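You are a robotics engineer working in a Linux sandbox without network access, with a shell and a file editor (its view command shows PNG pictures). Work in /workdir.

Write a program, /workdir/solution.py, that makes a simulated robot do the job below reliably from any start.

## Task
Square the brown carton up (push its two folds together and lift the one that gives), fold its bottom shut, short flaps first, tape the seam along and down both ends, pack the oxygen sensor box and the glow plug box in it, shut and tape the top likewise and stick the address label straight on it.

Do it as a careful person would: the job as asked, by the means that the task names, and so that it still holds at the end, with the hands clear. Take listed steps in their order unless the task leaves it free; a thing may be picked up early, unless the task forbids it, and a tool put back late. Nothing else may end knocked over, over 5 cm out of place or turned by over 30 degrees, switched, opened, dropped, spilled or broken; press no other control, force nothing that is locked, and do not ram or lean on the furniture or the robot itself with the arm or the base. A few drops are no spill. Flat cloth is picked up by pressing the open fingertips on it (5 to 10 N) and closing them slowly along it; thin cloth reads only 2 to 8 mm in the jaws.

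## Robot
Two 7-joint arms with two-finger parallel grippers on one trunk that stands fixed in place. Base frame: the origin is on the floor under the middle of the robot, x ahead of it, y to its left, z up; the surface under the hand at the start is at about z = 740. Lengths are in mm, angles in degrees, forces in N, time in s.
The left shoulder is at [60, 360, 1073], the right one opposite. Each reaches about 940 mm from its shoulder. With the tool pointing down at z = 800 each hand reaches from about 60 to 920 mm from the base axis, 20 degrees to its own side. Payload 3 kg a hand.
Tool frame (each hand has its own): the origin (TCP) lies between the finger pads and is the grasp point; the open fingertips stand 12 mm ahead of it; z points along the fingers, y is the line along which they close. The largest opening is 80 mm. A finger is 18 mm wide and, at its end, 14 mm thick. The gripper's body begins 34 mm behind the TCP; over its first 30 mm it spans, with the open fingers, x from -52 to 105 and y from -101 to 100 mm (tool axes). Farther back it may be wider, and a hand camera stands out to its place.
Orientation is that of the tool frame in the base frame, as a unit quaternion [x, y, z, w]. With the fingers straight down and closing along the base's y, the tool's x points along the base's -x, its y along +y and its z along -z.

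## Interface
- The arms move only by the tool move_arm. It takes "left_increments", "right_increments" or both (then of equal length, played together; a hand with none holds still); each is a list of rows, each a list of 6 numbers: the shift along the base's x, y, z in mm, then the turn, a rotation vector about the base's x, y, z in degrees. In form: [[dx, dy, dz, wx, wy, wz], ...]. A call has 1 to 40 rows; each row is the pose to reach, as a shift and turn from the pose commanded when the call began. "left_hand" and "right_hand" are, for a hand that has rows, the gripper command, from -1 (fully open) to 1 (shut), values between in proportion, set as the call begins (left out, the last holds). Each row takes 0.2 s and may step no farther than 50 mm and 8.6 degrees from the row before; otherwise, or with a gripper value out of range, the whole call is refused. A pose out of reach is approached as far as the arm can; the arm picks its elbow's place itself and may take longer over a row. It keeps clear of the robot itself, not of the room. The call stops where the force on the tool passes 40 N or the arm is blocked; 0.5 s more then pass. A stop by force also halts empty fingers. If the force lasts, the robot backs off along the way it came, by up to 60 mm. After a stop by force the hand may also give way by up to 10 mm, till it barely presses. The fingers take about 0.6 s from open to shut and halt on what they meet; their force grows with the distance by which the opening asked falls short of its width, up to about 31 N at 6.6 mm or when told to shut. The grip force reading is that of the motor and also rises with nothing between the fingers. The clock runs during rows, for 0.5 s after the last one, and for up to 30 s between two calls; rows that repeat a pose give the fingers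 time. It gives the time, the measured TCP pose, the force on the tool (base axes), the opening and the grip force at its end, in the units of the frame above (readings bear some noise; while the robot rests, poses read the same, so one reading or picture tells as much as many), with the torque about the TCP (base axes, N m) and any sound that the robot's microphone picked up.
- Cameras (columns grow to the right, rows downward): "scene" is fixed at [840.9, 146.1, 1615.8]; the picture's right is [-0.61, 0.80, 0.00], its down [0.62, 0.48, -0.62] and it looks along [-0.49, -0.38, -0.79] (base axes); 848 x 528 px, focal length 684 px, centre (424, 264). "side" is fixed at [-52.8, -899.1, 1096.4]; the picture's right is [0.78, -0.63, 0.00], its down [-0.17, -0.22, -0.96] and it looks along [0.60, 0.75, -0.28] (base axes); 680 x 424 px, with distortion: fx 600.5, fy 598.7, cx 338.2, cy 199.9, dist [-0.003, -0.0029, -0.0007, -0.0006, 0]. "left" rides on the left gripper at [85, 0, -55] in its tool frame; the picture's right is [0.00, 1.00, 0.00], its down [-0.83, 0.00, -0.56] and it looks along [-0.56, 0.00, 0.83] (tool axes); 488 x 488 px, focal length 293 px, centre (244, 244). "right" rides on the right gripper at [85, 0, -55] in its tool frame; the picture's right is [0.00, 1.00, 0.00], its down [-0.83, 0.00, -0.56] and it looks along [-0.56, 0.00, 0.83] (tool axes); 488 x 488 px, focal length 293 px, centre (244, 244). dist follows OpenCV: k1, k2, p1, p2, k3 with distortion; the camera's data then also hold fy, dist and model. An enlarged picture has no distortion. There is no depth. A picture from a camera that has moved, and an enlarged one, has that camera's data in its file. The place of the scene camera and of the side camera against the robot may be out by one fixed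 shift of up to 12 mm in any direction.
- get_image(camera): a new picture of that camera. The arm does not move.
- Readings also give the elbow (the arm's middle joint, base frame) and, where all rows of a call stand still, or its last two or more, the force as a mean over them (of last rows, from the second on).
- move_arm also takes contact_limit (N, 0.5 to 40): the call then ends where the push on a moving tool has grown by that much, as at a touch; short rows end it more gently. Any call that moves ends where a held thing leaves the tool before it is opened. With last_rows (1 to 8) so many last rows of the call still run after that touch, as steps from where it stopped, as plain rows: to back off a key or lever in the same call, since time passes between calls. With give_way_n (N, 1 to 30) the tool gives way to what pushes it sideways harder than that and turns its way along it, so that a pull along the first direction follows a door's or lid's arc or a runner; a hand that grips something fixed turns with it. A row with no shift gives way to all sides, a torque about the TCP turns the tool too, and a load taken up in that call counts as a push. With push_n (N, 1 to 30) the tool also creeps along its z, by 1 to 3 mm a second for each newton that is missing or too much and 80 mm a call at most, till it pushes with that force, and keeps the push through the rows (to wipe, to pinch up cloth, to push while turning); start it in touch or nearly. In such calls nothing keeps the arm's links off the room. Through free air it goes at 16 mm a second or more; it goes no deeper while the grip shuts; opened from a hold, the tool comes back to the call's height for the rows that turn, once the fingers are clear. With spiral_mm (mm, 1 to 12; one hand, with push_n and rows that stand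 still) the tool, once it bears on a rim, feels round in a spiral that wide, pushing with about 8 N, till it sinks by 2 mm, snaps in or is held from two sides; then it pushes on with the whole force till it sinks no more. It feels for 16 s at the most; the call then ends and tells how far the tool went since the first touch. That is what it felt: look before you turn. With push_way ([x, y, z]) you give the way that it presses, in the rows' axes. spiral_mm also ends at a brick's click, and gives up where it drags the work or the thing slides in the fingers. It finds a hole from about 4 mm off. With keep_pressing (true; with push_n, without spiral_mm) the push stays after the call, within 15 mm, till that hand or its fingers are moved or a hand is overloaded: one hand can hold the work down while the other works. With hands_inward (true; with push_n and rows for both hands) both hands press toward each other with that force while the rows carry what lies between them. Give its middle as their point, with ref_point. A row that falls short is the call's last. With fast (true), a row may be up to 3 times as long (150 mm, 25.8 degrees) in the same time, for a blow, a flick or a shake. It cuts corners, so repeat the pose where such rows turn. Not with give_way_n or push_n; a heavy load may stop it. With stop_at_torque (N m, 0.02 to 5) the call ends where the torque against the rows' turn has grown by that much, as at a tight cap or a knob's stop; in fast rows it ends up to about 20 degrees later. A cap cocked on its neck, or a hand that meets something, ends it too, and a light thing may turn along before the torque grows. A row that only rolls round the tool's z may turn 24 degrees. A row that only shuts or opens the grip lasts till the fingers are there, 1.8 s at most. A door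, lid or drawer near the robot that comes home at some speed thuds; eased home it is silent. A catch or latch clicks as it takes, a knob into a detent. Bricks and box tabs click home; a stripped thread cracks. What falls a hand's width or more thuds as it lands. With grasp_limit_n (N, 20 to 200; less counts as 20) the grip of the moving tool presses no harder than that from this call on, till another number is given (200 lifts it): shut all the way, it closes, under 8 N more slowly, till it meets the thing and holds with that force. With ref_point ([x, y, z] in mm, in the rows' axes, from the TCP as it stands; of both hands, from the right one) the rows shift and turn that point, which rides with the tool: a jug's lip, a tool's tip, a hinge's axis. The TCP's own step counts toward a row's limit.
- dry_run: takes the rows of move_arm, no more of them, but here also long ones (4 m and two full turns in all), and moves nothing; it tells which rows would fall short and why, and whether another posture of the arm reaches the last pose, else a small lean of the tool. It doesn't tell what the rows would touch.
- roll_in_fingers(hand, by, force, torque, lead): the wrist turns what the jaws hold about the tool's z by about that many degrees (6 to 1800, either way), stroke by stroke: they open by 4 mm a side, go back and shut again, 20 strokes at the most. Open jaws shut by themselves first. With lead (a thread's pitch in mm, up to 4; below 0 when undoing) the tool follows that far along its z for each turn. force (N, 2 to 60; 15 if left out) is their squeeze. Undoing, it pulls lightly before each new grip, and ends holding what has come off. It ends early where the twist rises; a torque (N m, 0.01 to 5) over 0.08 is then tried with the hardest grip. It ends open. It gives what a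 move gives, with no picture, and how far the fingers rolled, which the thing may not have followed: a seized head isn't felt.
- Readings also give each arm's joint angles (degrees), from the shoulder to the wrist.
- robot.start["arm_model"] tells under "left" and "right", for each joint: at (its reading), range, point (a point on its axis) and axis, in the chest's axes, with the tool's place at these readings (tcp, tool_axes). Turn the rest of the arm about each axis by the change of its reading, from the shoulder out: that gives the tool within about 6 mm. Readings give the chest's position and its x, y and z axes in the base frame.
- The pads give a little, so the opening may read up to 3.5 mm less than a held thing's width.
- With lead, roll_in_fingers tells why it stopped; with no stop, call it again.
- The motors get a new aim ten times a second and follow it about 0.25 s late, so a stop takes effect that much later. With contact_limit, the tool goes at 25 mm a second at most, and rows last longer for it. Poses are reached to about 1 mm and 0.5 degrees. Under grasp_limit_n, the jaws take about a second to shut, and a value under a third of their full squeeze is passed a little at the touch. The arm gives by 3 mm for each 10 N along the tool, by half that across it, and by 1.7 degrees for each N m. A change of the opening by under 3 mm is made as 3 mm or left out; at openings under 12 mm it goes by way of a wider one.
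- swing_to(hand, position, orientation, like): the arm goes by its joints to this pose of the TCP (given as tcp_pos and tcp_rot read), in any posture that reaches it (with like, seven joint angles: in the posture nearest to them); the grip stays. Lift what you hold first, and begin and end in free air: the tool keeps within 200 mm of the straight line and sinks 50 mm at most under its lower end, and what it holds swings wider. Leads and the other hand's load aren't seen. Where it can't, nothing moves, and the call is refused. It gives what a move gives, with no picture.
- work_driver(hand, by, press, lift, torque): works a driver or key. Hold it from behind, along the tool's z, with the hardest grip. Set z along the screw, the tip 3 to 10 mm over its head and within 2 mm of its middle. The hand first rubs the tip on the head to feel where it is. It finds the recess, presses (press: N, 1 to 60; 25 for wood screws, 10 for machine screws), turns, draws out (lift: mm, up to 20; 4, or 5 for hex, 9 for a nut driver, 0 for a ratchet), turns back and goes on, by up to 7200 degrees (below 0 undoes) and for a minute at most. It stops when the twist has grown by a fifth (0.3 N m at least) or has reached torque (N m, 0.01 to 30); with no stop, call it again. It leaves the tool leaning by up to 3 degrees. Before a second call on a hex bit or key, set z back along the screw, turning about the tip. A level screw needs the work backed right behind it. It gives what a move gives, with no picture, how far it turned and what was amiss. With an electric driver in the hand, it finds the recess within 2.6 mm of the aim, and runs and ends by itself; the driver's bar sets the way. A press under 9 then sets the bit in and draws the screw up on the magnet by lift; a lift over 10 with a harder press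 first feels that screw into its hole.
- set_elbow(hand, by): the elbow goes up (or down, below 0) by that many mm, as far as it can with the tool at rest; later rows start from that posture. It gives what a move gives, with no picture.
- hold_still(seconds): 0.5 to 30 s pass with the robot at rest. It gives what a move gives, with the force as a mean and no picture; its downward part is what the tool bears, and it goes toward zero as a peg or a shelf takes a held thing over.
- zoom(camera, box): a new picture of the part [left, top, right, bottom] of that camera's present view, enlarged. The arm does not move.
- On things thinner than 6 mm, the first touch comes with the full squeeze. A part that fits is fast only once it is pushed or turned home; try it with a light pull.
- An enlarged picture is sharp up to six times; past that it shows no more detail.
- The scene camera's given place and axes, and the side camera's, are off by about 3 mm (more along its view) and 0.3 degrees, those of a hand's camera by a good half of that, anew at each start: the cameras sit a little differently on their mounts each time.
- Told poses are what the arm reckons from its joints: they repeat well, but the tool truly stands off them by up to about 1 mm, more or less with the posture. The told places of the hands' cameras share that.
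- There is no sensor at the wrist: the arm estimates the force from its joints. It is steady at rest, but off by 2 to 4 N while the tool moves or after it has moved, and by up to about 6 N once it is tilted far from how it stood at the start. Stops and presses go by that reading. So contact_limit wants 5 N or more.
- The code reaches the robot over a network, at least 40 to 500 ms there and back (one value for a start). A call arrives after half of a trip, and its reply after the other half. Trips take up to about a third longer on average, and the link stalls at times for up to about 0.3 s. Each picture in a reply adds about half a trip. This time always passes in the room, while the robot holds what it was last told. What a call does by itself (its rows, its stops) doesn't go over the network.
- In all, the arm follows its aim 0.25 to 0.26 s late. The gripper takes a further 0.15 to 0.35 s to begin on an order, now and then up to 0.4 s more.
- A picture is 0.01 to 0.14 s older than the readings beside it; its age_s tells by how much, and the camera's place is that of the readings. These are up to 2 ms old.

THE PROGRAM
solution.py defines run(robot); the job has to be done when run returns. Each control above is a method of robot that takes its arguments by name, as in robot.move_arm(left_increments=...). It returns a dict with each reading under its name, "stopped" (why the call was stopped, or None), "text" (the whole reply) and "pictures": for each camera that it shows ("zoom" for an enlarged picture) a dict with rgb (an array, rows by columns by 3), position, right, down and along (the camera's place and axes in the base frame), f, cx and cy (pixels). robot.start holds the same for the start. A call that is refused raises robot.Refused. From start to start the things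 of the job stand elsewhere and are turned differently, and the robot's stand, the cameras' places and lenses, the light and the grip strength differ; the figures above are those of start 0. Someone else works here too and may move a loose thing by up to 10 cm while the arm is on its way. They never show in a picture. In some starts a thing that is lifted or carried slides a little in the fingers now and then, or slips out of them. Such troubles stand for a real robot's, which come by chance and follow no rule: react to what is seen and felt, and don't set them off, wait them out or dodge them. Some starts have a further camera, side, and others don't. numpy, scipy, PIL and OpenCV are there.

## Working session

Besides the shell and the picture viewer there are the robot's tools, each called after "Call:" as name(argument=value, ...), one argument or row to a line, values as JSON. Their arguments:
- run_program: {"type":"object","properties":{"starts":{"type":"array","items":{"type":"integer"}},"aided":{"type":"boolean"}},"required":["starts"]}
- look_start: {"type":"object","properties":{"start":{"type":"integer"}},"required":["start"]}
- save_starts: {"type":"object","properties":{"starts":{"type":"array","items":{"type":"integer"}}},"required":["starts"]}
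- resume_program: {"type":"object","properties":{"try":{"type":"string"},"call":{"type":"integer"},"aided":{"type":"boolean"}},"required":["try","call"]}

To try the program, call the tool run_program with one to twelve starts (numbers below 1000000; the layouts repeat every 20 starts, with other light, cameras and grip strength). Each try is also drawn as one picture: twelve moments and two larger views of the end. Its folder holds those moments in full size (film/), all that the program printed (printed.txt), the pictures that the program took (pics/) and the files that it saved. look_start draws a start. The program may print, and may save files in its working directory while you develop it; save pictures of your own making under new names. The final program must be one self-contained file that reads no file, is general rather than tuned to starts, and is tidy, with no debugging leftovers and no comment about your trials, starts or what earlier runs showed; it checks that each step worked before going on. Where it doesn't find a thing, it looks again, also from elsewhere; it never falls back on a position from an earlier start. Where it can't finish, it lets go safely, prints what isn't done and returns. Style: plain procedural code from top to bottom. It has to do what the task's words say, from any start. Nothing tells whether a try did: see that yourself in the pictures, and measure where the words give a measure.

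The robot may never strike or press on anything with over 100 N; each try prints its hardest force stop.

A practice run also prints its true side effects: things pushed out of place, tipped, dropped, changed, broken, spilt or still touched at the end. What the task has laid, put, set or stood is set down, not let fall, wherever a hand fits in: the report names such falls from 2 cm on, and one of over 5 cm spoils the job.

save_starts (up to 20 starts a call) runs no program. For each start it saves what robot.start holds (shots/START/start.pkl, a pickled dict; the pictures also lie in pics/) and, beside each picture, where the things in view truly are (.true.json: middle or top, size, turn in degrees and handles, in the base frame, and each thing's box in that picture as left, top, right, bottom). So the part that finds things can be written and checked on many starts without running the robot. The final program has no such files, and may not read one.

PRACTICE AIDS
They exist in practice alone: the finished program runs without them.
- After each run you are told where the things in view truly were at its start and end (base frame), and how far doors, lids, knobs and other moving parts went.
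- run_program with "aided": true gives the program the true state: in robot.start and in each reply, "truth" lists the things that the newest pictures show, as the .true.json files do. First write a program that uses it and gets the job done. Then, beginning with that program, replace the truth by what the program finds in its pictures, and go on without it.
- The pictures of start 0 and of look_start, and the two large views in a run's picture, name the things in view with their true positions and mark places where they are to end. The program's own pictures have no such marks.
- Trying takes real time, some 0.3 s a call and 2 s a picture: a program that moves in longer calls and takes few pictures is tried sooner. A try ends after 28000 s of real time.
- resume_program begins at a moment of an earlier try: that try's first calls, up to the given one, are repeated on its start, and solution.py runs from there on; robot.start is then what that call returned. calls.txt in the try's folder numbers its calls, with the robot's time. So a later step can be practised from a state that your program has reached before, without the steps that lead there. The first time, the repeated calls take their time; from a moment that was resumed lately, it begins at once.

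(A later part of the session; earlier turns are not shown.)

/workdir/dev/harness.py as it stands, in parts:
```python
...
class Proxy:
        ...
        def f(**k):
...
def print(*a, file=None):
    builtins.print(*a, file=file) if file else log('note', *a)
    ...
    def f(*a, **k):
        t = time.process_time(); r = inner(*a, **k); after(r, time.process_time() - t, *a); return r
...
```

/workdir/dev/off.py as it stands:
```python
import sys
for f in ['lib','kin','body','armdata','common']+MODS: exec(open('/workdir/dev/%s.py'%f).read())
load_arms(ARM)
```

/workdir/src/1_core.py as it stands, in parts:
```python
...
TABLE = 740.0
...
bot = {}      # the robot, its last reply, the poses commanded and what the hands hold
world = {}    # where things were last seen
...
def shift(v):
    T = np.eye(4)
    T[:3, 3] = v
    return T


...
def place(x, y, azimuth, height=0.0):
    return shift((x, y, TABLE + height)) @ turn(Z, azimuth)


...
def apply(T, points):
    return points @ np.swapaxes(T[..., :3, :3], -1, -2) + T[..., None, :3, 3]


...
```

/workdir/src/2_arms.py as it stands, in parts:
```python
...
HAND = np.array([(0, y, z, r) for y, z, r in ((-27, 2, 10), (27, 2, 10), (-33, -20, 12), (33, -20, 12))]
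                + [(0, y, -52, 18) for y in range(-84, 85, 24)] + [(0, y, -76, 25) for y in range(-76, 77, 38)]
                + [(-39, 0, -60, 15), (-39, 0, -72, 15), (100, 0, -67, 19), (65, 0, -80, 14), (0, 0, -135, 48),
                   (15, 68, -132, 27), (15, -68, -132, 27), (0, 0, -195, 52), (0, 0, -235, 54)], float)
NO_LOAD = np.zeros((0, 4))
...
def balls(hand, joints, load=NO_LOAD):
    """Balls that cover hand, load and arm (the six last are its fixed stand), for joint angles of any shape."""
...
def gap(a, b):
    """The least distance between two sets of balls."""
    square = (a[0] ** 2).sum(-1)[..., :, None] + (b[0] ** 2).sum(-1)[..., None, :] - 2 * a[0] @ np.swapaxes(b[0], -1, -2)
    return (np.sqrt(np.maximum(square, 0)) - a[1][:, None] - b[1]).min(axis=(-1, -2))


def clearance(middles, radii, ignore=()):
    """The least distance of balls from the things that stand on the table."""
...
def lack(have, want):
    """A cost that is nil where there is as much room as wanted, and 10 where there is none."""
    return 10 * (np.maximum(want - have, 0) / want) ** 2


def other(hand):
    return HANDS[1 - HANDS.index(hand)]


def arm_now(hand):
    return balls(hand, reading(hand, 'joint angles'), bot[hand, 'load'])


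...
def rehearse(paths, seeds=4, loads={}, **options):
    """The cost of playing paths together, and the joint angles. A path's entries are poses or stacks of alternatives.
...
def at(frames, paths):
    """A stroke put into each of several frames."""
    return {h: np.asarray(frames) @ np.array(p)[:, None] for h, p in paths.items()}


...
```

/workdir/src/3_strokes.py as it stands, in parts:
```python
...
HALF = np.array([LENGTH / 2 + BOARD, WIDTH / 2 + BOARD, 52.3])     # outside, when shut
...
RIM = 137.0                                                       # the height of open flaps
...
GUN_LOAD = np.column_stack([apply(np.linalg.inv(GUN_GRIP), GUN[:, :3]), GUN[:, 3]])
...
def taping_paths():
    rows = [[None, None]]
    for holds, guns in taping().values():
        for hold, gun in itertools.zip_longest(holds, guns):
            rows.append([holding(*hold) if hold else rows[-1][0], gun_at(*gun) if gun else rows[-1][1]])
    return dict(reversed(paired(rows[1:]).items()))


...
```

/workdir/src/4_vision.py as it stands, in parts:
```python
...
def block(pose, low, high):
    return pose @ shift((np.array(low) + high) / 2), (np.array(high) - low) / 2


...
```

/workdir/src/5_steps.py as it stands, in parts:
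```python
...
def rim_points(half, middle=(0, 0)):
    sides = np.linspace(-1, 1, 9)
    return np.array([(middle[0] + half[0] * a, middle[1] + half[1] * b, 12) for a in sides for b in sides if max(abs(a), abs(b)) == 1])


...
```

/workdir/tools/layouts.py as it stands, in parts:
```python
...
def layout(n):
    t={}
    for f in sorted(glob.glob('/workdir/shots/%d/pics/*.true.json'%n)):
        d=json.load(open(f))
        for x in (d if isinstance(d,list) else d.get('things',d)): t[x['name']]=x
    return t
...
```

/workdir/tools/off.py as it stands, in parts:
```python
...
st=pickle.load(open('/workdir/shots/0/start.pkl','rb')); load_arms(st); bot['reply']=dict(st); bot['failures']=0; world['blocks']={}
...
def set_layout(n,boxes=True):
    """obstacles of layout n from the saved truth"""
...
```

```bash
cd /workdir && cat src/4_vision.py
```

```text
# ------------------------------------------------------------------ seeing
# A shape is a list of convex pieces, each given by its corners. A thing is found by moving its shape
# until the outline covers the pixels of its colour.
BOXES = {'oxygen sensor box': ((130.0, 50.0, 40.0), 'blue'), 'glow plug box': ((110.0, 45.0, 35.0), 'orange')}
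FEEDER_HALF = np.array([59.0, 60.0, FEEDER_HEIGHT / 2])
LEAFLET_HALF = np.array([96.5, 210.0, 132.5])
FINE = 2                              # masks are finer than pictures by this much


def project(view, points):
    d = points - view['position']
    depth = np.maximum(d @ view['along'], 20)
    return np.stack([view['cx'] + view['f'] * (d @ view['right']) / depth, view['cy'] + view['f'] * (d @ view['down']) / depth], -1)


def sight(view, pixels):
    return view['along'] + ((pixels[..., :1] - view['cx']) * view['right'] + (pixels[..., 1:] - view['cy']) * view['down']) / view['f']


def on_plane(view, pixels, z):
    rays = sight(view, pixels)
    return view['position'] + rays * (z - view['position'][2]) / np.minimum(rays[..., 2:], -0.05)


def outline(view, shape, pose, hiding=()):
    mask = np.zeros(view['seen'].shape, np.uint8)
    for pieces, shown in ((shape, 1), (hiding, 0)):
        for piece in pieces:
            pixels = (project(view, apply(pose, piece)) * FINE - 0.5) * 16
            cv2.fillConvexPoly(mask, cv2.convexHull(pixels.clip(-2e5, 2e5).round().astype(np.int32)), shown, cv2.LINE_8, 4)
    return mask


def unhidden(view, pixels):
    """Where a hand's picture shows neither its own open fingers nor the other arm."""
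    column, row = pixels[..., 0] - view['cx'], pixels[..., 1] - view['cy']
    middles, radii = arm_now(other(view['hand']))
    middles = middles - view['position']
    rays = sight(view, pixels[4::8, 4::8])
    ahead = np.maximum(rays @ middles.T / np.linalg.norm(rays, axis=2, keepdims=True), 0)
    hidden = ((middles ** 2).sum(axis=1) - ahead ** 2 < (radii + 10) ** 2).any(axis=2)
    return ((row < 64) | (np.abs(column) < 92) & (row < 215)) & (cv2.resize(hidden.astype(np.uint8), row.shape) == 0)


def balanced(view, rgb):
    """The picture's colours as shares of the bare table's, which evens out colour cast and shade."""
    x, y = view['ground'][..., 0], view['ground'][..., 1]
    near, depth = (world['edge'][0] + 20, 420) if world.get('edge') else (450, 170)
    over = view['seen'] & (x > near) & (x < near + depth) & (y > -750) & (y < 250)
    tint = np.log(rgb / rgb[..., 1:2])
    if (view['hand'], 'cast') not in bot:
        sample = tint[over]
        blue = sample[:, 2] - sample[:, 0]
        bot[view['hand'], 'cast'] = np.median(sample[np.abs(blue - np.percentile(blue, 70)) < 0.05], axis=0)
    cast = bot[view['hand'], 'cast']
    bare = over & (np.abs(tint - cast).max(axis=2) < 0.07)
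    green = rgb[..., 1]
    shade = usual = np.percentile(green[bare], 60) if bare.sum() > 2000 else 170.0
    for _ in range(3):
        weight = (bare & (green > 0.72 * shade) & (green < 1.15 * shade)).astype(np.float32)
        shade = (cv2.blur(weight * green, (241, 241)) + 0.01 * usual) / (cv2.blur(weight, (241, 241)) + 0.01)
    return (rgb / np.exp(cast) / shade[..., None]).astype(np.float32)


def photo(hand):
    """A picture of a hand's camera, with masks of its colours."""
    view = dict(call('get_image', camera=hand)['pictures'][hand], hand=hand)
    rgb = cv2.resize(cv2.GaussianBlur(view['rgb'].astype(np.float32), (0, 0), 0.7), None, fx=FINE, fy=FINE) + 1
    pixels = (np.dstack(np.mgrid[:len(rgb), :len(rgb)][::-1]) + 0.5) / FINE
    view.update(seen=unhidden(view, pixels), ground=on_plane(view, pixels, TABLE))
    hue, strength, light = cv2.split(cv2.cvtColor(balanced(view, rgb), cv2.COLOR_RGB2HSV))
    hue = (hue + 180) % 360 - 180
    view.update(hue=hue, strength=strength, light=light, colours={
        'table': (strength < 0.12) & (light > 0.68),
        'brown': (hue > 24) & (hue < 50) & (strength > 0.22) & (light > 0.12),
        'orange': (hue > 7) & (hue < 26.5) & (strength > 0.18) & (light > 0.7),
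        'red': (hue > -15) & (hue < 9) & (strength > 0.33) & (light > 0.25),
        'blue': (hue > -155) & (hue < -105) & (strength > 0.14) & (light > 0.4),
        'dark': (strength < 0.3) & (light < 0.7),
        'cream': (hue > 10) & (hue < 70) & (strength > 0.045) & (strength < 0.22) & (light > 0.8)})
    return view


def votes(view, table=-1.0, rest=0.0, **colours):
    """How much each pixel speaks for a thing: so much for each colour named, for the bare table and for the rest."""
    weight = np.where(view['colours']['table'], table, rest)
    for colour, value in colours.items():
        weight[view['colours'][colour]] = value
    return cv2.GaussianBlur((weight * view['seen']).astype(np.float32), (0, 0), 1.5)


def fit(views, weights, shape_of, guesses, steps=(), inverted=(), hiding=(), tries=3):
    """The best (x, y, azimuth, further figures of the shape) near the guesses, and the share of its outline that agrees.

    Inverted are pieces of the shape that must not have its colour; hiding are pieces of any colour that lie over it."""
    def total(masks):
        return sum(cv2.mean(w, m)[0] * cv2.countNonZero(m) for w, m in zip(weights, masks))

    def cover(figures):
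        pose, shape = place(*figures[:3]), shape_of(*figures[3:])
        masks = [outline(view, shape, pose, hiding) for view in views]
        return total(masks) - (2 * total([outline(view, inverted, pose) for view in views]) if inverted else 0), masks

    def climb(figures, scale):
        simplex = np.vstack([figures, figures + np.diag([16, 16, 8, *steps]) * scale])
        result = minimize(lambda f: -cover(f)[0], figures, method='Nelder-Mead',
                          options=dict(initial_simplex=simplex, xatol=abs(scale), fatol=np.inf, maxfev=100 * len(figures)))
        return result.fun, result.x
    starts = sorted(np.array(guesses, float), key=lambda g: -cover(g)[0])[:tries]
    figures = min((climb(g, 2) for g in starts), key=lambda c: c[0])[1]
    for scale in (-1, 0.4, -0.15):
        figures = climb(figures, scale)[1]
    score, masks = cover(figures)
    area = sum(np.count_nonzero(m[v['seen']]) for v, m in zip(views, masks))
    spill = [w[(cv2.dilate(m, np.ones((25, 25))) > cv2.dilate(m, np.ones((7, 7)))) & v['seen']] for v, w, m in zip(views, weights, masks)]
    return figures, score / max(area, 1500) - max(0, np.mean(np.r_[np.concatenate(spill), -1] > 0.5) - 0.1)


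def figures_of(frame):
    return (*frame[:2, 3], azimuth(frame))


def turned_like(figures, last):
    """The frame of a thing that looks the same after half a turn, the way round that is nearer to the last."""
    return place(*figures[:2], (figures[2] - azimuth(last) + 90) % 180 - 90 + azimuth(last))


def share(view, colour, shape, pose):
    """How much of a shape's outline has a colour."""
    mask = (outline(view, shape, pose) > 0) & view['seen']
    return np.count_nonzero(view['colours'][colour][mask]) / max(np.count_nonzero(mask), 200)


def over_table(points):
    depth = points[..., 0] - world['edge'][0] - world['edge'][1] * points[..., 1]
    return (depth > 0) & (depth < 650) & (points[..., 1] > -950) & (points[..., 1] < 450)


def blobs(view, colour, z, least):
    """The place at a height, and the hull in the picture, of each patch of a colour on the table that covers so many mm2."""
    mask = cv2.morphologyEx((view['colours'][colour] & view['seen']).astype(np.uint8), cv2.MORPH_CLOSE, np.ones((9, 9)))
    for contour in cv2.findContours(mask, cv2.RETR_EXTERNAL, cv2.CHAIN_APPROX_NONE)[0]:
        point = on_plane(view, contour[:, 0].mean(axis=0) / FINE, TABLE + z)
        area = cv2.contourArea(contour) * ((point - view['position']) @ view['along'] / view['f'] / FINE) ** 2
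        if area > least and over_table(point):
            yield point, cv2.convexHull(contour)


def patches(views, colour, z, least):
    return [point for view in views for point, hull in blobs(view, colour, z, least)]


def block(pose, low, high):
    return pose @ shift((np.array(low) + high) / 2), (np.array(high) - low) / 2


def lying_shape(angle):
    folds = [(LENGTH / 2 - a - b * cos(angle), BOARD + b * sin(angle)) for a in (0, LENGTH) for b in (0, WIDTH)]
    return [np.array([(x + BOARD * sin(angle) * dx, y, z + dz) for x, z in folds for y in (-RIM, RIM) for dx in (-1, 1) for dz in (-BOARD, BOARD)])]


def standing_shape(height, angles, skew=0.0):
    """The carton with the middle of its walls at a height; the upper flaps (+x, -x, +y, -y) are folded in by the angles."""
    shape = [corners(-HALF, HALF * (1, 1, -1))] if height < RIM else []
    for outward, hinge, angle in zip((X, -X, Y, -Y), (SHORT_HINGE, SHORT_HINGE, LONG_HINGE, LONG_HINGE), angles):
        across = np.cross(Z, outward)
        ends = np.outer([-1, 1], across * (HALF @ np.abs(across)))
        top = outward * (HALF @ np.abs(outward)) + Z * hinge[2]
        tip = top + (Z * cos(angle) - outward * sin(angle)) * FLAP
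        shape += [np.vstack([ends + top, ends + top * (1, 1, 0) - Z * height]), np.vstack([ends * 0.97 + top, ends * 0.97 + tip])]
    return [piece @ np.array([X, (sin(skew), cos(skew), 0), Z]) + Z * height for piece in shape]


def on_end_shape():
    return [apply(on_end(np.eye(4)), corners(-OPEN, HALF))]


def gun_shape(rest):
    """Handle and roll, and the steel plate where it lies over them."""
    ring = np.array([(cos(a), sin(a), 0) for a in range(0, 360, 15)]) * ROLL_RADIUS + ROLL
    pieces = corners((-153.5, -27, -15), (-24, -6, 15)), np.vstack([ring + Z * 24, ring - Z * 24])
    plate = np.array([(x, y, -29) for x, y in ((-38, 22), (66, 22), (146, -49), (140, -58), (-38, -31))])
    return [apply(GUN_RESTS[rest], piece) for piece in pieces], [apply(GUN_RESTS[rest], plate)] * (rest == 'plate up')


def find_gun(views):
    """The tape gun's frame on the table; notes which way it rests."""
    for view in views:
        colours, scale = view['colours'], (view['ground'] - view['position']) @ view['along'] / view['f'] / FINE
        from_red = cv2.distanceTransform((~colours['red']).astype(np.uint8), cv2.DIST_L2, 3) * scale
        colours['tape'] = (colours['brown'] | colours['orange']) & (from_red < 85)
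    weights = [votes(v, brown=-0.2, tape=0.3, red=1) for v in views]
    spots, fits = patches(views, 'red', 35, 700), []
    for rest in GUN_RESTS if spots else ():
        shape, plate = gun_shape(rest)
        guesses = [(*(p - turn(Z, a)[:3, :3] @ piece.mean(axis=0))[:2], a) for p in spots for a in range(0, 360, 10) for piece in shape]
        guesses += [figures_of(world['tape gun'])] if 'tape gun' in world else []
        figures, quality = fit(views, weights, lambda: shape, guesses, hiding=plate, tries=8)
        pose = place(*figures)
        agreement = sum(w[outline(v, shape, pose, plate) > 0].sum() for v, w in zip(views, weights))
        fits += [(agreement, rest, pose)] if quality > 0.4 else []
    if not fits:
        return None
    _, world['gun rest'], pose = max(fits, key=lambda f: f[0])
    parts = ((-154, -27, -29), (-18, -6, 16)), ((-18, -45, -29), (90, 63, 29)), ((90, -63, -29), (154, -10, 29))
    world['blocks']['tape gun'] = [block(pose @ GUN_RESTS[world['gun rest']], *part) for part in parts]
    return pose


def find_box(views, name):
    size, colour = BOXES[name]
    low, high = np.multiply(size, (-0.5, -0.5, 0)), np.multiply(size, (0.5, 0.5, 1))
    guesses = [(p[0], p[1], a) for p in patches(views, colour, size[2], 400) for a in range(0, 180, 20)]
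    if not guesses:
        return None
    for view in views:
        hulls = [hull for point, hull in blobs(view, colour, size[2], 300)]
        view['colours']['box'] = sum(cv2.fillConvexPoly(np.zeros(view['seen'].shape, np.uint8), hull, 1) for hull in hulls) > np.zeros_like(view['seen'])
    weights = [votes(v, rest=-0.5, box=1, red=-1) for v in views]
    figures, quality = fit(views, weights, lambda: [corners(low, high)], guesses)
    if quality < 0.5:
        return None
    world['blocks'][name] = [block(place(*figures), low, high)]
    return turned_like(figures, world.get(name, np.eye(4)))


def label_shape():
    return [corners((-LABEL_LENGTH / 2, -LABEL_WIDTH / 2, 0), (LABEL_LENGTH / 2, LABEL_WIDTH / 2, 0))]


def find_feeder(views):
    """The dark feeder round its pale label, with x pointing away from the end where the label sticks out."""
    low, high = FEEDER_HALF * (-1, -1, 0), FEEDER_HALF * (1, 1, 2)
    label = label_shape()[0] + (LABEL_OFFSET, 0, FEEDER_HEIGHT)
    guesses = [(p[0] + x, p[1] + y, a) for p in patches(views, 'dark', 45, 4000)
               for x, y, a in itertools.product((-25, 0, 25), (-25, 0, 25), range(0, 360, 30))]
    guesses += [figures_of(world['feeder'])] if 'feeder' in world else []
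    if not guesses:
        return None
    weights = [votes(v, rest=-1, dark=1) for v in views]
    figures, quality = fit(views, weights, lambda: [corners(low, high), label], guesses, inverted=[label])
    if quality < 0.5:
        return None
    pose = place(*figures)
    world['blocks']['feeder'] = [block(pose, low, high), block(pose, label.min(axis=0) - Z * 5, label.max(axis=0))]
    return pose


def find_leaflet(views):
    """The leaflet leans away from the robot."""
    x, y, z = LEAFLET_HALF
    shape = [np.array([(-x, -y, 0), (-x, y, 0), (x, -y, 2 * z), (x, y, 2 * z)])]
    weights = [votes(v, rest=-0.3, brown=0, cream=1) for v in views]
    figures, quality = fit(views, weights, lambda: shape, list(itertools.product(range(650, 1101, 75), range(-600, 101, 100), [0])))
    if quality < 0.25:
        return None
    pose = place(*figures)
    lean = pose @ shift(Z * z) @ turn(Y, np.degrees(np.arctan2(x, z)))
    world['blocks']['leaflet'] = [block(lean, (0, -y, -np.hypot(x, z)), (40, y, np.hypot(x, z)))]
    return pose


def find_edge(views):
    """The near edge of the table as (x at y = 0, slope): the line with light beyond it and dark before it."""
    points = np.concatenate([v['ground'][v['seen']][::7] for v in views])
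    light = np.concatenate([((v['light'] > 0.62) | v['colours']['brown'])[v['seen']][::7] for v in views])
    near = (points[:, 1] > -650) & (points[:, 1] < 200)
    lines = []
    for slope in np.linspace(-0.3, 0.3, 25):
        x = points[near, 0] - slope * points[near, 1]
        bright, count = (np.convolve(np.histogram(x, np.arange(100, 650, 4), weights=w)[0], np.ones(8), 'valid') for w in (light[near] * 1.0, None))
        share = (bright + 5) / (count + 10)
        step = share[8:] - share[:-8]
        lines.append((step.max(), 132 + 4 * step.argmax(), slope))
    contrast, x, slope = max(lines)
    return (x, slope) if contrast > 0.35 else None


def camera_pose(target, side, slant, distance):
    """The tool pose whose camera looks down at the target from one side, with the fingers out of the way."""
    out = np.array([cos(side), sin(side), 0])
    T = tool((0, 0, 0), -Z * cos(slant - 19) - out * sin(slant - 19), out)
    return shift(target + (Z * cos(slant) + out * sin(slant)) * distance - T[:3, :3] @ (85, 0, -55)) @ T


def free_hands():
    return [h for h in HANDS if not bot[h, 'busy']]


def look(target, distance, again=0, slants=(20, 30), sides=((60, 100, 140, 180), (-20, -60, -100, -140))):
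    """Pictures of a place by the free hands; each look again comes from other sides."""
    hands = free_hands()
    options = list(itertools.product(*[[(side + 20 * again, slant + 5 * again) for side in sides[HANDS.index(h)] for slant in slants]
                                       for h in hands]))
    def lay_out(option):
        return {h: [camera_pose(np.array(target), *way, distance + 40 * again)] for h, way in zip(hands, option)}
    take_up(np.eye(4), lay_out(easiest(options, lay_out, ignore=())), ignore=())
    if min(reading(h, 'opening') for h in hands) < 75:
        jaws(hands, 80)
    return [photo(h) for h in hands]


FINDERS = {'tape gun': find_gun, 'feeder': find_feeder, 'leaflet': find_leaflet,
           **{name: lambda views, name=name: find_box(views, name) for name in BOXES}}


def survey(*names):
    """Look over the whole table for its edge and for these things; gives the pictures."""
    missing = list(names)
    for again in range(3):
        views = []
        for x, back in ((400, 16), (540, 8)):
            fingers = -Z * cos(back) - X * sin(back)
            take_up(np.eye(4), {h: [tool((x - 40 * again, -220 + (240 + 60 * again) * SIDE[h], 1220), fingers, -X)] for h in free_hands()})
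            views += [photo(h) for h in free_hands()]
        world['edge'] = world.get('edge') or find_edge(views)
        for name in list(missing) if world['edge'] else ():
            pose = FINDERS[name](views)
            if pose is not None:
                world[name] = pose
                missing.remove(name)
        if not missing:
            return views
    raise Trouble('could not find: ' + ', '.join(missing))


def fit_carton(views, shape_of, guesses, steps):
    weights = []
    for view in views:
        mask = ((view['colours']['brown'] | view['colours']['orange']) & view['seen']).astype(np.uint8)
        if world['packed']:
            cv2.drawContours(mask, cv2.findContours(mask, cv2.RETR_EXTERNAL, cv2.CHAIN_APPROX_SIMPLE)[0], -1, 1, -1)
        view['colours']['carton'] = mask > 0
        weights.append(votes(view, rest=-0.5, carton=1))
        for name in ('tape gun', 'feeder', *BOXES):
            for T, half in world['blocks'].get(name, ()):
                weights[-1][outline(view, [corners(-half, half)], T) > 0] *= 0.3
    return fit(views, weights, shape_of, guesses, steps)


# The ways the carton can stand: its shape, guesses at the shape's figures and first steps for them.
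FLAP_GUESSES = [(0, 0, -5, -5, 0), (90, 90, -10, -10, 0), (90, 90, 50, 50, 0), (90, 90, 90, 90, 0)]
STANCES = {'lying': (lying_shape, [(2,), (30,), (60,), (90,)], [8]),
           'bottom up': (lambda *f: standing_shape(RIM, f[:4], f[4]), FLAP_GUESSES, [12, 12, 12, 12, 6]),
           'on end': (on_end_shape, [()], []),
           'upright': (lambda *f: standing_shape(HALF[2], f[:4], f[4]), FLAP_GUESSES, [12, 12, 12, 12, 6]),
           'shut': (lambda: standing_shape(HALF[2], [90] * 4), [()], [])}


def find_carton(*stances):
    """Look for the carton where it should be, then all about; notes which way it stands and gives its frame on the table."""
    misses = 0
    for _ in range(5):
        last, (middle, half) = world['carton'], world['blocks']['carton'][0]
        slants = (20, 30) if half[2] < 20 else (42, 50) if stances == ('lying',) else (30, 42)
        views = look(middle[:3, 3], min(3 * np.linalg.norm(half), 600), misses % 3, slants) if misses != 2 else survey()
        places = [figures_of(last)]
        places += [(*p[:2], azimuth(last) + a) for p in patches(views, 'brown', half[2], 15000) for a in (-60, -30, 0, 30, 60, 90)]
        fits = []
        for stance in stances:
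            shape_of, guesses, steps = STANCES[stance]
            fits.append((*fit_carton(views, shape_of, [(*p, *g) for p in places for g in guesses], steps), stance))
        found, quality, stance = max(fits, key=lambda f: f[1])
        if quality < 0.78:
            misses += 1
            continue
        note_carton(turned_like(found, last), stance, *found[3:])
        if np.linalg.norm(world['blocks']['carton'][0][0][:3, 3] - middle[:3, 3]) < 70:
            return world['carton']
    raise Trouble('the carton does not look as it should')


def note_carton(frame, stance, *figures):
    points = np.vstack(STANCES[stance][0](*figures))
    world.update(carton=frame, stance=stance, figures=figures)
    world['blocks']['carton'] = [block(frame, points.min(axis=0), points.max(axis=0))]


def carton_has_moved(views):
    shape = STANCES[world['stance']][0](*world['figures'])
    for view in views:
        mask = outline(view, shape, world['carton'])
        inside = (cv2.erode(mask, np.ones((31, 31))) > 0) & view['seen']
        around = (cv2.dilate(mask, np.ones((121, 121))) > cv2.dilate(mask, np.ones((31, 31)))) & view['seen']
        log('hover', view['hand'], world['stance'], inside.sum() // 1000, (view['colours']['table'] & inside).sum() // 1000, around.sum() // 1000, (view['colours']['brown'] & around).sum() // 1000)
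    return False


def tape_contrast(view, frame, along):
    """How much the colour on both sides of the seam differs from the board farther out, at places along it and on down the ends."""
    s, y = np.meshgrid(along, (-8, 8, -52, 52), indexing='ij')
    x = s.clip(-HALF[0], HALF[0])
    pixels = project(view, apply(frame, np.stack([x, y, HALF[2] - np.abs(s - x)], axis=-1))).astype(np.float32)
    rgb = cv2.remap(cv2.GaussianBlur(view['rgb'].astype(np.float32), (0, 0), 1.5), pixels - 0.5, None, cv2.INTER_LINEAR) + 1
    tint = np.log(rgb / rgb[..., 1:2])
    contrast = np.linalg.norm(tint[:, :2] - tint[:, 2:].mean(axis=1, keepdims=True), axis=2).min(axis=1)
    facing = np.sign(along) * ((view['position'] - frame[:3, 3]) @ frame[:3, 0]) > HALF[0] + 40
    return contrast * ((np.abs(along) < HALF[0]) | facing)


def is_taped(frame):
    """Whether tape shows all along the seam and down both ends, in pictures from either end."""
    sides = azimuth(frame) + np.array([(15, 30, 45), (195, 210, 225)])
    views = look(apply(frame, Z * HALF[2]), 380, slants=(42, 50), sides=sides)
    top, first, last = (np.max([tape_contrast(view, frame, along) for view in views], axis=0)
                        for along in (np.arange(-110, 111, 5), HALF[0] + np.arange(12, 30, 3), -HALF[0] - np.arange(12, 30, 3)))
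    return min(top.min(), np.median(first), np.median(last)) > 0.05


def find_label(views, frame):
    """The label on the top of the shut carton, in the carton's frame."""
    label = raised(np.eye(4), 2 * HALF[2])
    weights = []
    for view in views:
        top = outline(view, [corners(-HALF * (1, 1, -1), HALF)], frame)
        weights.append(np.where(top > 0, votes(view, table=1, rest=0.3, cream=1, brown=-1, orange=-1, red=-1), -1).astype(np.float32))
    figures, quality = fit(views, weights, lambda: [apply(label, label_shape()[0])], [figures_of(frame @ shift(LABEL_PLACE))])
    return np.linalg.solve(frame, place(*figures, 2 * HALF[2])) if quality > 0.4 else None
```

```bash
cd /workdir && cat tools/off.py tools/build.py dev/x_wall.py tools/sum.sh tools/lg.sh tools/go.sh; nproc; free -g
```

```text
import glob,pickle,time,sys
for f in sorted(glob.glob('/workdir/src/[0-9]*.py')): exec(compile(open(f).read(),f,'exec'))
np.set_printoptions(precision=1,suppress=True,linewidth=200)
st=pickle.load(open('/workdir/shots/0/start.pkl','rb')); load_arms(st); bot['reply']=dict(st); bot['failures']=0; world['blocks']={}
for h in HANDS: bot[h,'load']=NO_LOAD; bot[h,'busy']=False; bot['reply'][h+'_joint angles']=REST
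def table(name,fn,xs,ys,azs):
    t=time.time(); C=[(x,y,a) for a in azs for x in xs for y in ys]
    cost=fn(C).reshape(len(azs),len(xs),len(ys))
    print('##',name,'%.1fs'%(time.time()-t),'cols y',ys,'az',azs)
    for i,x in enumerate(xs): print(x,' | '.join(''.join('%3s'%('#' if c>=99 else '%d'%c) for c in cost[k,i]) for k in range(len(azs))))
def set_layout(n,boxes=True):
    """obstacles of layout n from the saved truth"""
    sys.path.insert(0,'/workdir/tools'); from layouts import layout
    t=layout(n); world['blocks']={}
    for k,name in (('oxygen sensor box',)*2,('glow plug box',)*2):
        if boxes: s=np.array(BOXES[name][0]); world['blocks'][name]=[block(place(*t[k]['centre'][:2],t[k]['yaw']),s*(-.5,-.5,0),s*(.5,.5,1))]
    f=t.get('label feeder',dict(centre=(863,80),yaw=-90)); p=place(*f['centre'][:2],f['yaw']+90)
    world['blocks']['feeder']=[block(p,FEEDER_HALF*(-1,-1,0),FEEDER_HALF*(1,1,2)),block(p,(-83,-38,70),(31,38,75))]; world['feeder']=p
    edge={14:490,10:420,9:385,11:350,17:400,1:260,3:285,2:215,12:230,19:215,18:255,6:215,15:235,13:195,8:200}.get(n,185); world['edge']=(edge,0)
    l=t.get('leaflet',dict(centre=(edge+585,f['centre'][1]-340),yaw=-90)); x,y,z=LEAFLET_HALF
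    lean=place(*l['centre'][:2],l['yaw']+90)@shift(Z*z)@turn(Y,np.degrees(np.arctan2(x,z))); world['blocks']['leaflet']=[block(lean,(0,-y,-np.hypot(x,z)),(40,y,np.hypot(x,z)))]
"""build.py [from=RUN:STEP] [last=N] [retry=1] [verbose=1] [extra=file] | final"""
import sys,glob,base64,pickle,ast
o=dict(a.split('=') for a in sys.argv[1:] if '=' in a)
s=''.join(open(f).read() for f in sorted(glob.glob('/workdir/src/[0-9]*.py')))
if 'final' not in sys.argv:
    state,first='',0
    if 'from' in o:
        r,first=o['from'].split(':'); d=sorted(glob.glob("/workdir/runs/%s*"%r),key=len)[0]
        raw=open('%s/state%s.pkl'%(d,first),'rb').read(); state=base64.b64encode(raw).decode()
        print('resume',d.split('/')[-1],'call',pickle.loads(raw)[2])
    s+='\nSTATE=%r\nFIRST,LAST,RETRY,VERBOSE=%s,%s,%s,%s\n'%(state,first,o.get('last',99),o.get('retry',0),o.get('verbose',0))+open('/workdir/dev/harness.py').read()
    if 'extra' in o: s+=open(o['extra']).read()
ast.parse(s); open('/workdir/solution.py','w').write(s)
_taping=taping
VAR={}
def taping():
    t=_taping(); t.update(VAR); return t
def experiment():
    frame=find_standing(RIM); take_gun()
    for y,a,b,c,d,lean in ((0,128,114,-130,-117,62),(50,129,106,-131,-110,64),(-50,125,125,-127,-127,70)):
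        VAR.update({'up':([],[(a,-47,0),(b,-8,0),(127,7,0),(119,17,0),(117,17,0)]),
          'down':([],[(-132,12,44),(-140,5,58),(-139,-5,58),(c,-9,58 if c!=d else lean),(d,-42,lean)])})
        log('note lane',y)
        lay_tape(frame@shift(Y*y))
    put_back('right'); is_taped(find_standing(RIM))
STEPS[6:]=[('walls',experiment)]
#!/bin/sh
# one-line-per-event summary of a run (default newest)
d=${1:-$(basename $(ls -d /workdir/runs/* | tail -1))}
W=400 /workdir/tools/lg.sh $d | grep -e STEP -e '^ carton' -e FAIL -e '^ place' -e heard -e rehearse -e stopped -e 'out of reach' -e '^ note' | grep -v 'rehearse n[0-9]* best [0-4]\.' | sed -E 's/true front \[[^]]*\] //; s/tilt [0-9]+ //; s/move_ //; s/\| .*//' | cut -c1-${W:-170}
#!/bin/sh
d=$(ls -d /workdir/runs/$1* | head -1)
grep -v -e 'rehearse' -e '^  File' -e '^    ' -e Traceback $d/log.txt | sed -E -e 's/\.( |\])/\1/g' -e 's/\[ */[/g' -e 's/  */ /g' -e 's/-0( |\])/0\1/g' | cut -c1-${W:-170}
#!/bin/sh
# shortened log of the newest run
d=$(ls -d /workdir/runs/* | tail -1); W=${W:-200} /workdir/tools/lg.sh $(basename $d) | grep -v -e 'swing.*o[0-9]* *$' -e '^ fit' | sed -E 's/move_ //'
2
               total        used        free      shared  buff/cache   available
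Mem:               3           0           3           0           0           3
Swap:              0           0           0
```

```bash
cd /workdir && ls runs | tail -14; ls runs/097_start2; head -c 600 runs/097_start2/calls.txt; W=200 tools/lg.sh 101 | grep -v -e '^ fit' -e 'swing' | sed -n 1,200p | grep -n -e 'note' -e 'heard' -e 'tape' | head -30
```

```text
096_start2
096_start3
097_start1
097_start10
097_start11
097_start2
097_start6
097_start7
097_start8
097_start9
098_start1
099_start1
100_start1
101_start1
calls.txt
film
film.png
log.txt
pics
printed.txt
solution.py
state0.pkl
state1.pkl
state10.pkl
state11.pkl
state12.pkl
state13.pkl
state14.pkl
state15.pkl
state16.pkl
state17.pkl
state18.pkl
state2.pkl
state3.pkl
state4.pkl
state5.pkl
state6.pkl
state7.pkl
state8.pkl
state9.pkl
1 1.9 s swing_to
2 3.9 s swing_to
3 4.8 s move_arm
4 4.8 s get_image
5 5.3 s get_image
6 7.0 s swing_to
7 8.5 s swing_to
8 9.3 s move_arm
9 9.4 s get_image
10 9.8 s get_image
11 22.7 s swing_to
12 27.1 s swing_to
13 27.9 s move_arm
14 28.0 s get_image
15 28.5 s get_image
16 33.6 s swing_to
17 36.4 s swing_to
18 37.2 s move_arm
19 38.6 s move_arm
20 40.2 s move_arm
21 41.2 s move_arm
22 42.6 s move_arm
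23 44.1 s move_arm
24 46.5 s move_arm
25 49.1 s swing_to
26 51.3 s swing_to
27 52.1 s move_arm
28 53.9 s move_arm
29 54.0 s get_image
30 54.4 s get_image
31 57.6 s swing_to
32 59.6 s swing_to
33 14:note lane 0
20: #156 move_ L[438 -243 940] F[-1 0 10] o14 R[657 -142 1127] F[2 -6 -4] o22.1 ['heard: rip'] ([-0.2, 0.3, -0.1], 20.6) | [671 -132 1086] 143.0 t91 
24: #160 move_ L[438 -243 940] F[0 0 9] o14 R[657 -142 1122] F[2 -6 6] o22.1 ['heard: rip'] ([-0.5, 0.1, -0.0], 20.7) | [670 -132 1081] 140.0 t91 
25: #161 move_ L[438 -243 940] F[0 0 9] o14 R[634 -153 1119] F[3 -4 6] o22.1 ['heard: rip'] ([-0.6, 0.3, 0.0], 20.9) | [645 -145 1076] -168.0 t91 
26: #162 move_ L[438 -243 940] F[-1 0 9] o14 R[611 -164 1113] F[2 -5 5] o22.1 ['heard: rip'] ([-0.6, 0.5, -0.0], 20.6) | [617 -157 1070] -161.0 t91 
28: #164 move_ L[344 -43 1031] F[-2 1 2] o14 R[550 -192 1123] F[2 -3 8] o22.1 ['heard: rip'] ([-0.6, 0.3, -0.0], 21.2) | [565 -182 1083] 73.0 t91 
29: #165 move_ L[343 -43 1031] F[0 0 1] o14 R[491 -221 1126] F[2 -3 7] o22.1 ['heard: rip, rip'] ([-0.5, 0.1, 0.2], 21.4) | [513 -207 1090] 28.0 t91 
30: #166 move_ L[344 -43 1031] F[0 -1 2] o14 R[430 -249 1119] F[2 -3 5] o22.1 ['heard: rip'] ([-0.2, -0.1, 0.3], 21.1) | [459 -233 1090] 27.0 t91 
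33: #169 move_ L[561 -129 941] F[-1 0 9] o14 R[394 -266 1117] F[3 -4 6] o22.1 ['heard: rip'] ([-0.2, -0.2, 0.2], 21.0) | [424 -249 1089] 26.0 t91 
34: #170 move_ L[561 -130 941] F[-2 0 10] o14 R[357 -283 1114] F[3 -4 3] o22.1 ['heard: rip'] ([-0.2, -0.3, 0.3], 20.8) | [388 -266 1088] 26.0 t90 
39:note lane 50
40:note direct room -15
64:note lane -50
```

```bash
cd /workdir && cat tools/layouts.py; cat tools/ed.py; tail -5 runs/097_start2/printed.txt | cut -c1-300
```

```text
import json,glob,numpy as np,cv2
def layout(n):
    t={}
    for f in sorted(glob.glob('/workdir/shots/%d/pics/*.true.json'%n)):
        d=json.load(open(f))
        for x in (d if isinstance(d,list) else d.get('things',d)): t[x['name']]=x
    return t
if __name__=='__main__':
    ims=[]
    for n in range(20):
        t=layout(n); im=np.full((400,480,3),255,np.uint8); s=0.33
        P=lambda x,y:(int(200-y*s),int(390-x*s))
        def rect(c,a,b,yaw,col):
            u=np.array([np.cos(np.radians(yaw)),np.sin(np.radians(yaw))]); v=np.array([-u[1],u[0]])
            pts=[P(*(np.array(c[:2])+u*i*a/2+v*j*b/2)) for i,j in((1,1),(1,-1),(-1,-1),(-1,1))]
            cv2.polylines(im,[np.array(pts)],True,col,2)
        for x in range(0,1200,100): cv2.line(im,P(x,700),P(x,-900),(230,230,230))
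        for y in range(-900,700,100): cv2.line(im,P(0,y),P(1200,y),(230,230,230) if y else (150,150,150))
        for y in (360,-360): cv2.circle(im,P(60,y),int(80*s),(0,0,0),1)
        row=[n]
        for k,col in (('oxygen sensor box',(255,0,0)),('glow plug box',(0,128,255)),('label feeder',(50,50,50)),('red tape gun',(0,0,255)),('leaflet',(0,160,0))):
            if k in t: rect(t[k]['centre'],t[k]['size'][0],t[k]['size'][1],t[k]['yaw'],col); row.append((k[:3],[int(v) for v in t[k]['centre'][:2]],int(t[k]['yaw'])))
        c=t.get('brown carton')
        if c:
            y=np.radians(c['yaw']); m=np.array(c['centre'][:2])+85*np.array([np.cos(y),np.sin(y)]); rect(m,410,272,c['yaw'],(30,90,150)); row.append(('car',[int(v) for v in m],int(c['yaw'])))
        print(*row)
        cv2.putText(im,str(n),(5,20),0,0.7,(0,0,0),2); cv2.rectangle(im,(0,0),(479,399),(0,0,0)); ims.append(im)
    cv2.imwrite('/workdir/out/layouts.png',np.vstack([np.hstack(ims[i:i+4]) for i in range(0,20,4)]))
def sub(f,a,b,n=1):
    s=open(f).read(); assert s.count(a)>=1,(f,a); open(f,'w').write(s.replace(a,b) if n==0 else s.replace(a,b,n))
def between(f,a,b,new):
    s=open(f).read(); i=s.index(a); j=s.index(b,i); open(f,'w').write(s[:i]+new+s[j:])
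C,A,S,V,P=['/workdir/src/'+f for f in ('1_core.py','2_arms.py','3_strokes.py','4_vision.py','5_steps.py')]
DONE to 17 call 533 MB 379 cpu 191
```

```bash
cd /workdir && cat > out/o51.py <<'EOF'
import sys; A=sys.argv[1:]; sys.argv=['x']
exec(open('/workdir/tools/off.py').read())
sys.path.insert(0,'/workdir/tools'); from layouts import layout
_t=taping
def variant(l):
    def taping():
        t=_t()
        t['up']=([],[(122,-47,0),(120,-5,7),(127,9,0),(117,17,0)])
        t['down']=([],[(-132,12,44),(-140,5,58),(-139,-5,l),(-127,-9,l),(-123,-40,l)])
        return t
    return taping
h=RIM if A[0]=='b' else HALF[2]
G=np.array(list(itertools.product(range(380,701,20),range(-350,26,25),np.arange(3,56,4))))
F=np.array([place(*g) for g in G])
for l in map(int,A[1:]):
    taping=variant(l); paths=taping_paths()
    world['blocks']={'trunk': [block(np.eye(4), (-400, -130, 0), (-60, 130, 1700))]}
    t0=time.time()
    base=np.concatenate([rehearse(at(F[i:i+600]@shift(Z*h),paths),loads={'right':GUN_LOAD})[0] for i in range(0,len(F),600)])
    np.save('out/base_%s%d.npy'%(A[0],l),base)
    ok=np.flatnonzero(base<30); row=[]
    for n in range(20):
        set_layout(n,boxes=A[0]=='b'); g=layout(n).get('red tape gun')
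        world['blocks']['trunk']=[block(np.eye(4), (-400, -130, 0), (-60, 130, 1700))]
        fr=F[ok]; cost=np.zeros(len(ok))
        if g: world['blocks']['tape gun']=[block(place(*g['centre'][:2],g['yaw']),(-154,-63,0),(154,63,58))]
        cost+=lack(clearance(apply(fr,rim_points(HALF)),0),25)
        feet=apply(fr,rim_points((90,50))); cost+=lack((feet[...,0]-world['edge'][0]).min(axis=1),20)
        world['blocks'].pop('tape gun',None)
        a=np.argsort(cost+base[ok])[:120]
        c=cost[a]+rehearse(at(fr[a]@shift(Z*h),paths),loads={'right':GUN_LOAD})[0]
        b=c.argmin(); row.append('%d:%.0f(%d,%d,%d)'%(n,c[b],*G[ok][a][b]))
    print('lean',l,'n<5',(base<5).sum(),'n<15',(base<15).sum(),' '.join(row),'%.0fs'%(time.time()-t0),flush=True)
EOF
(timeout 560 python3 out/o51.py b 58 70 > out/o51a.txt 2>&1 &) ; timeout 560 python3 out/o51.py b 75 80 > out/o51b.txt 2>&1; sleep 5; cat out/o51a.txt out/o51b.txt
```

```text
lean 58 n<5 89 n<15 207 0:5(520,-150,27) 1:1(580,-175,19) 2:5(560,-50,23) 3:1(560,-150,23) 4:3(500,-125,31) 5:5(520,-150,27) 6:1(520,-100,31) 7:9(500,-25,39) 8:2(460,-25,43) 9:1(600,-200,15) 10:3(540,-175,23) 11:1(520,-75,35) 12:5(560,-225,15) 13:1(500,-75,35) 14:3(600,-200,15) 15:1(480,-50,39) 16:2(500,-125,31) 17:1(540,-125,27) 18:1(560,-150,23) 19:1(580,-175,19) 125s
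lean 70 n<5 31 n<15 83 0:16(520,-150,31) 1:3(580,-175,19) 2:8(540,-75,31) 3:3(580,-175,19) 4:9(520,-125,31) 5:16(520,-150,31) 6:2(520,-75,35) 7:9(500,-25,39) 8:5(460,-25,43) 9:3(600,-200,15) 10:6(600,-225,15) 11:1(520,-75,35) 12:12(540,-50,27) 13:2(520,-75,35) 14:5(600,-200,15) 15:4(460,-25,43) 16:6(520,-75,35) 17:1(540,-100,31) 18:3(560,-150,23) 19:3(580,-175,19) 127s
lean 75 n<5 24 n<15 77 0:16(520,-150,31) 1:4(580,-175,19) 2:9(540,-75,31) 3:4(580,-175,19) 4:9(520,-125,31) 5:16(520,-150,31) 6:2(520,-75,35) 7:9(500,-25,39) 8:5(480,-25,43) 9:4(600,-200,15) 10:7(600,-225,15) 11:1(520,-75,35) 12:13(540,-50,27) 13:2(520,-75,35) 14:6(600,-200,15) 15:5(460,-25,43) 16:5(500,-100,35) 17:1(540,-100,31) 18:4(540,-150,27) 19:4(580,-175,19) 128s
lean 80 n<5 28 n<15 72 0:19(520,-150,31) 1:4(580,-175,19) 2:9(540,-75,31) 3:3(540,-150,27) 4:10(520,-125,31) 5:19(520,-150,31) 6:2(520,-75,35) 7:9(500,-25,39) 8:4(460,-25,43) 9:4(600,-200,15) 10:7(600,-225,15) 11:1(520,-75,35) 12:13(560,-200,19) 13:2(520,-75,35) 14:6(600,-200,15) 15:4(460,-25,43) 16:6(520,-75,35) 17:1(540,-100,31) 18:3(540,-150,27) 19:4(580,-175,19) 126s
```

```bash
cd /workdir && cat > tools/why.py <<'EOF'
def why(frame,paths,loads={},seeds=12):
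    cost,tracks=rehearse(at([frame],paths),seeds=seeds,loads=loads)
    print('cost %.1f'%cost[0])
    B={h:balls(h,tracks[h][:,0],loads.get(h,NO_LOAD)) for h in tracks}
    for h in tracks:
        tr=tracks[h][:,0]; low,high=bot[h,'arm']['range']; m,r=B[h]; mv=(m[:,:-6],r[:-6]); st=arm_now(other(h))
        jl=np.minimum(tr-low,high-tr); i,j=np.unravel_index(jl.argmin(),jl.shape)
        ht=m[...,2]-r-TABLE
        def mn(v): v=np.asarray(v); return '%.0f@%d'%(v.min(),v.argmin())
        print(' ',h,'rows',len(tr),'joint%d %.0f@%d'%(j+1,jl.min(),i),'jump %.0f'%np.abs(np.diff(tr,axis=0)).max(),'things',mn(clearance(*mv,('carton',))),'handz',mn(ht[:,4:len(HAND)].min(axis=1)),'armz',mn(ht[:,-17:-8].min(axis=1)),
          'stand',mn(gap(mv,(st[0][-6:],st[1][-6:]))),'own',mn(gap((m[:,:-15],r[:-15]),(m[:,-6:],r[-6:]))),'other',mn(gap(mv,B[other(h)])) if other(h) in B else '')
    return tracks
EOF
cat > out/o52.py <<'EOF'
import sys; sys.argv=['x']
exec(open('/workdir/tools/off.py').read()); exec(open('/workdir/tools/why.py').read())
_t=taping
def variant(l):
    def taping():
        t=_t()
        t['up']=([],[(122,-47,0),(120,-5,7),(127,9,0),(117,17,0)])
        t['down']=([],[(-132,12,44),(-140,5,58),(-139,-5,l),(-127,-9,l),(-123,-40,l)])
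        return t
    return taping
for l in (58,75):
  taping=variant(l)
  for n,c in ((0,(520,-150,31)),(0,(520,-150,27)),(12,(540,-50,27)),(12,(560,-200,19)),(7,(500,-25,39))):
    set_layout(n); world['blocks']['trunk']=[block(np.eye(4), (-400, -130, 0), (-60, 130, 1700))]
    print(l,n,c,end=' '); t=why(place(*c,RIM),taping_paths(),{'right':GUN_LOAD})
print(t['right'][:,0].round()[-14:])
EOF
python3 out/o52.py; python3 tools/layouts.py | cut -c1-190
```

```text
58 0 (520, -150, 31) cost 1.3
  right rows 43 joint4 13@35 jump 20 things 82@42 handz 193@37 armz 327@37 stand 506@42 own 42@35 other 21@29
  left rows 43 joint7 24@3 jump 19 things 108@20 handz 229@3 armz 344@30 stand 182@14 own 245@18 other 21@29
58 0 (520, -150, 27) cost 1.3
  right rows 43 joint4 7@35 jump 20 things 73@5 handz 193@37 armz 325@37 stand 499@33 own 37@35 other 21@29
  left rows 43 joint7 28@3 jump 19 things 108@18 handz 229@3 armz 344@30 stand 184@3 own 241@18 other 21@29
58 12 (540, -50, 27) cost 3.1
  right rows 43 joint4 5@35 jump 20 things 50@42 handz 193@37 armz 323@37 stand 420@34 own 70@35 other 21@29
  left rows 43 joint4 24@18 jump 20 things 106@17 handz 229@3 armz 344@30 stand 245@3 own 197@18 other 21@29
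58 12 (560, -200, 19) cost 1.1
  right rows 43 joint4 8@35 jump 20 things 62@42 handz 193@37 armz 326@37 stand 485@42 own 41@35 other 21@29
  left rows 43 joint7 37@3 jump 20 things 112@30 handz 229@3 armz 344@30 stand 198@3 own 297@18 other 21@29
58 7 (500, -25, 39) cost 3.9
  right rows 43 joint4 12@35 jump 20 things 57@6 handz 193@37 armz 325@37 stand 415@32 own 76@35 other 21@29
  left rows 43 joint4 19@18 jump 19 things 100@18 handz 229@3 armz 344@30 stand 225@14 own 157@18 other 21@29
75 0 (520, -150, 31) cost 4.0
  right rows 45 joint4 10@36 jump 20 things 85@44 handz 134@38 armz 271@38 stand 511@44 own 24@36 other 21@29
  left rows 45 joint7 24@3 jump 19 things 108@20 handz 229@3 armz 344@30 stand 182@14 own 245@18 other 21@29
75 0 (520, -150, 27) cost 16.3
  right rows 45 joint4 4@36 jump 20 things 73@5 handz 134@38 armz 271@38 stand 499@33 own 13@36 other 21@29
  left rows 45 joint7 28@3 jump 19 things 108@18 handz 229@3 armz 344@30 stand 184@3 own 241@18 other 21@29
75 12 (540, -50, 27) cost 10.5
  right rows 45 joint4 0@36 jump 22 things 57@6 handz 134@38 armz 269@38 stand 420@34 own 38@36 other 21@29
  left rows 45 joint4 24@18 jump 20 things 106@17 handz 229@3 armz 344@30 stand 245@3 own 197@18 other 21@29
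75 12 (560, -200, 19) cost 9.6
  right rows 45 joint4 4@36 jump 20 things 63@5 handz 134@38 armz 270@38 stand 514@44 own 20@36 other 21@29
  left rows 45 joint7 34@3 jump 22 things 110@18 handz 229@3 armz 344@30 stand 201@3 own 287@18 other 21@29
75 7 (500, -25, 39) cost 4.4
  right rows 45 joint4 8@36 jump 20 things 57@6 handz 134@38 armz 270@38 stand 415@32 own 42@36 other 21@29
  left rows 45 joint4 19@18 jump 19 things 100@18 handz 229@3 armz 344@30 stand 225@14 own 157@18 other 21@29
[[ -8. -11.  15. 138.  65. 100.  18.]
 [ -9. -17.  13. 145.  64. 103.  13.]
 [-11. -23.   9. 154.  63. 105.  -5.]
 [-13. -24.   5. 162.  60. 105. -25.]
 [-13. -20.   3. 165.  58. 104. -38.]
 [-14. -14.   1. 166.  56. 102. -52.]
 [-12. -12.   2. 165.  58. 101. -53.]
 [-12.  -5.   3. 164.  59.  97. -57.]
 [-10. -10.   5. 162.  61.  97. -40.]
 [ -9. -14.   7. 159.  62.  98. -24.]
 [ -8. -15.   9. 155.  62.  99.  -7.]
 [-10. -22.   6. 159.  59. 103.  -7.]
 [-10. -26.   7. 153.  60. 107.   7.]
 [-10. -28.   7. 147.  62. 112.  19.]]
0 ('oxy', [353, -21], 133) ('glo', [326, 179], -155) ('lab', [511, 40], -90) ('red', [384, -636], 10) ('lea', [769, -300], -90) ('car', [370, -300], -90)
1 ('oxy', [401, 19], 117) ('glo', [454, 201], 45) ('lab', [613, 49], -65) ('car', [445, -310], -86)
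2 ('oxy', [352, -4], 86) ('glo', [427, 153], -64) ('lab', [568, -49], -74) ('car', [383, -302], -80)
3 ('oxy', [421, 2], 171) ('glo', [388, 141], 60) ('lab', [611, 90], -90) ('red', [484, -586], 10)
4 ('oxy', [310, 40], -2) ('glo', [283, 150], -118) ('lab', [511, 90], -90) ('red', [384, -586], 10) ('lea', [769, -250], -90) ('car', [370, -250], -90)
5 ('oxy', [285, 34], 179) ('glo', [319, 108], -166) ('lab', [511, 40], -90) ('lea', [769, -300], -90) ('car', [436, -266], -97)
6 ('oxy', [438, 59], 5) ('glo', [372, 191], -42) ('lab', [527, 213], -104) ('red', [463, -541], 14) ('car', [419, -246], -76)
7 ('oxy', [257, 59], 92) ('glo', [378, 84], 116) ('lab', [511, -10], -90) ('car', [370, -350], -90)
8 ('oxy', [307, 109], -113) ('glo', [407, 259], 89) ('lab', [513, 202], -87) ('lea', [725, -158], -93) ('car', [463, -244], -98)
9 ('oxy', [407, 32], 18) ('glo', [496, 181], 22) ('lab', [676, 27], -98) ('red', [506, -531], 11)
10 ('oxy', [509, 26], -41) ('glo', [555, 184], -22) ('lab', [722, -32], -112)
11 ('oxy', [412, 158], -156) ('glo', [393, 301], -35) ('lab', [613, 185], -69) ('lea', [860, -107], -93) ('car', [551, -160], -74)
12 ('oxy', [313, -8], -40) ('glo', [445, 140], -141) ('lab', [573, -26], -73)
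13 ('oxy', [311, 43], -88) ('glo', [403, 194], 64) ('lab', [541, 161], -99) ('car', [375, -264], -91)
14 ('oxy', [654, 48], -149) ('glo', [631, 187], -78) ('red', [743, -581], 12) ('car', [636, -290], -78)
15 ('oxy', [447, 225], -96) ('glo', [320, 209], 68) ('lab', [607, 130], -62) ('lea', [779, -188], -93) ('car', [422, -206], -112)
16 ('oxy', [357, 129], -177) ('glo', [296, 239], 77) ('lab', [511, 140], -90) ('red', [384, -536], 10) ('lea', [769, -200], -90) ('car', [428, -186], -85)
17 ('oxy', [486, 51], 7) ('glo', [563, 215], -93) ('lab', [721, 110], -75) ('car', [560, -225], -64)
18 ('oxy', [374, 71], -9) ('glo', [391, 190], -175) ('lab', [596, 75], -101) ('lea', [830, -202], -87) ('car', [447, -216], -70)
19 ('oxy', [317, -47], 95) ('glo', [367, 128], -38) ('lab', [547, 11], -66) ('lea', [797, -480], -86)
```

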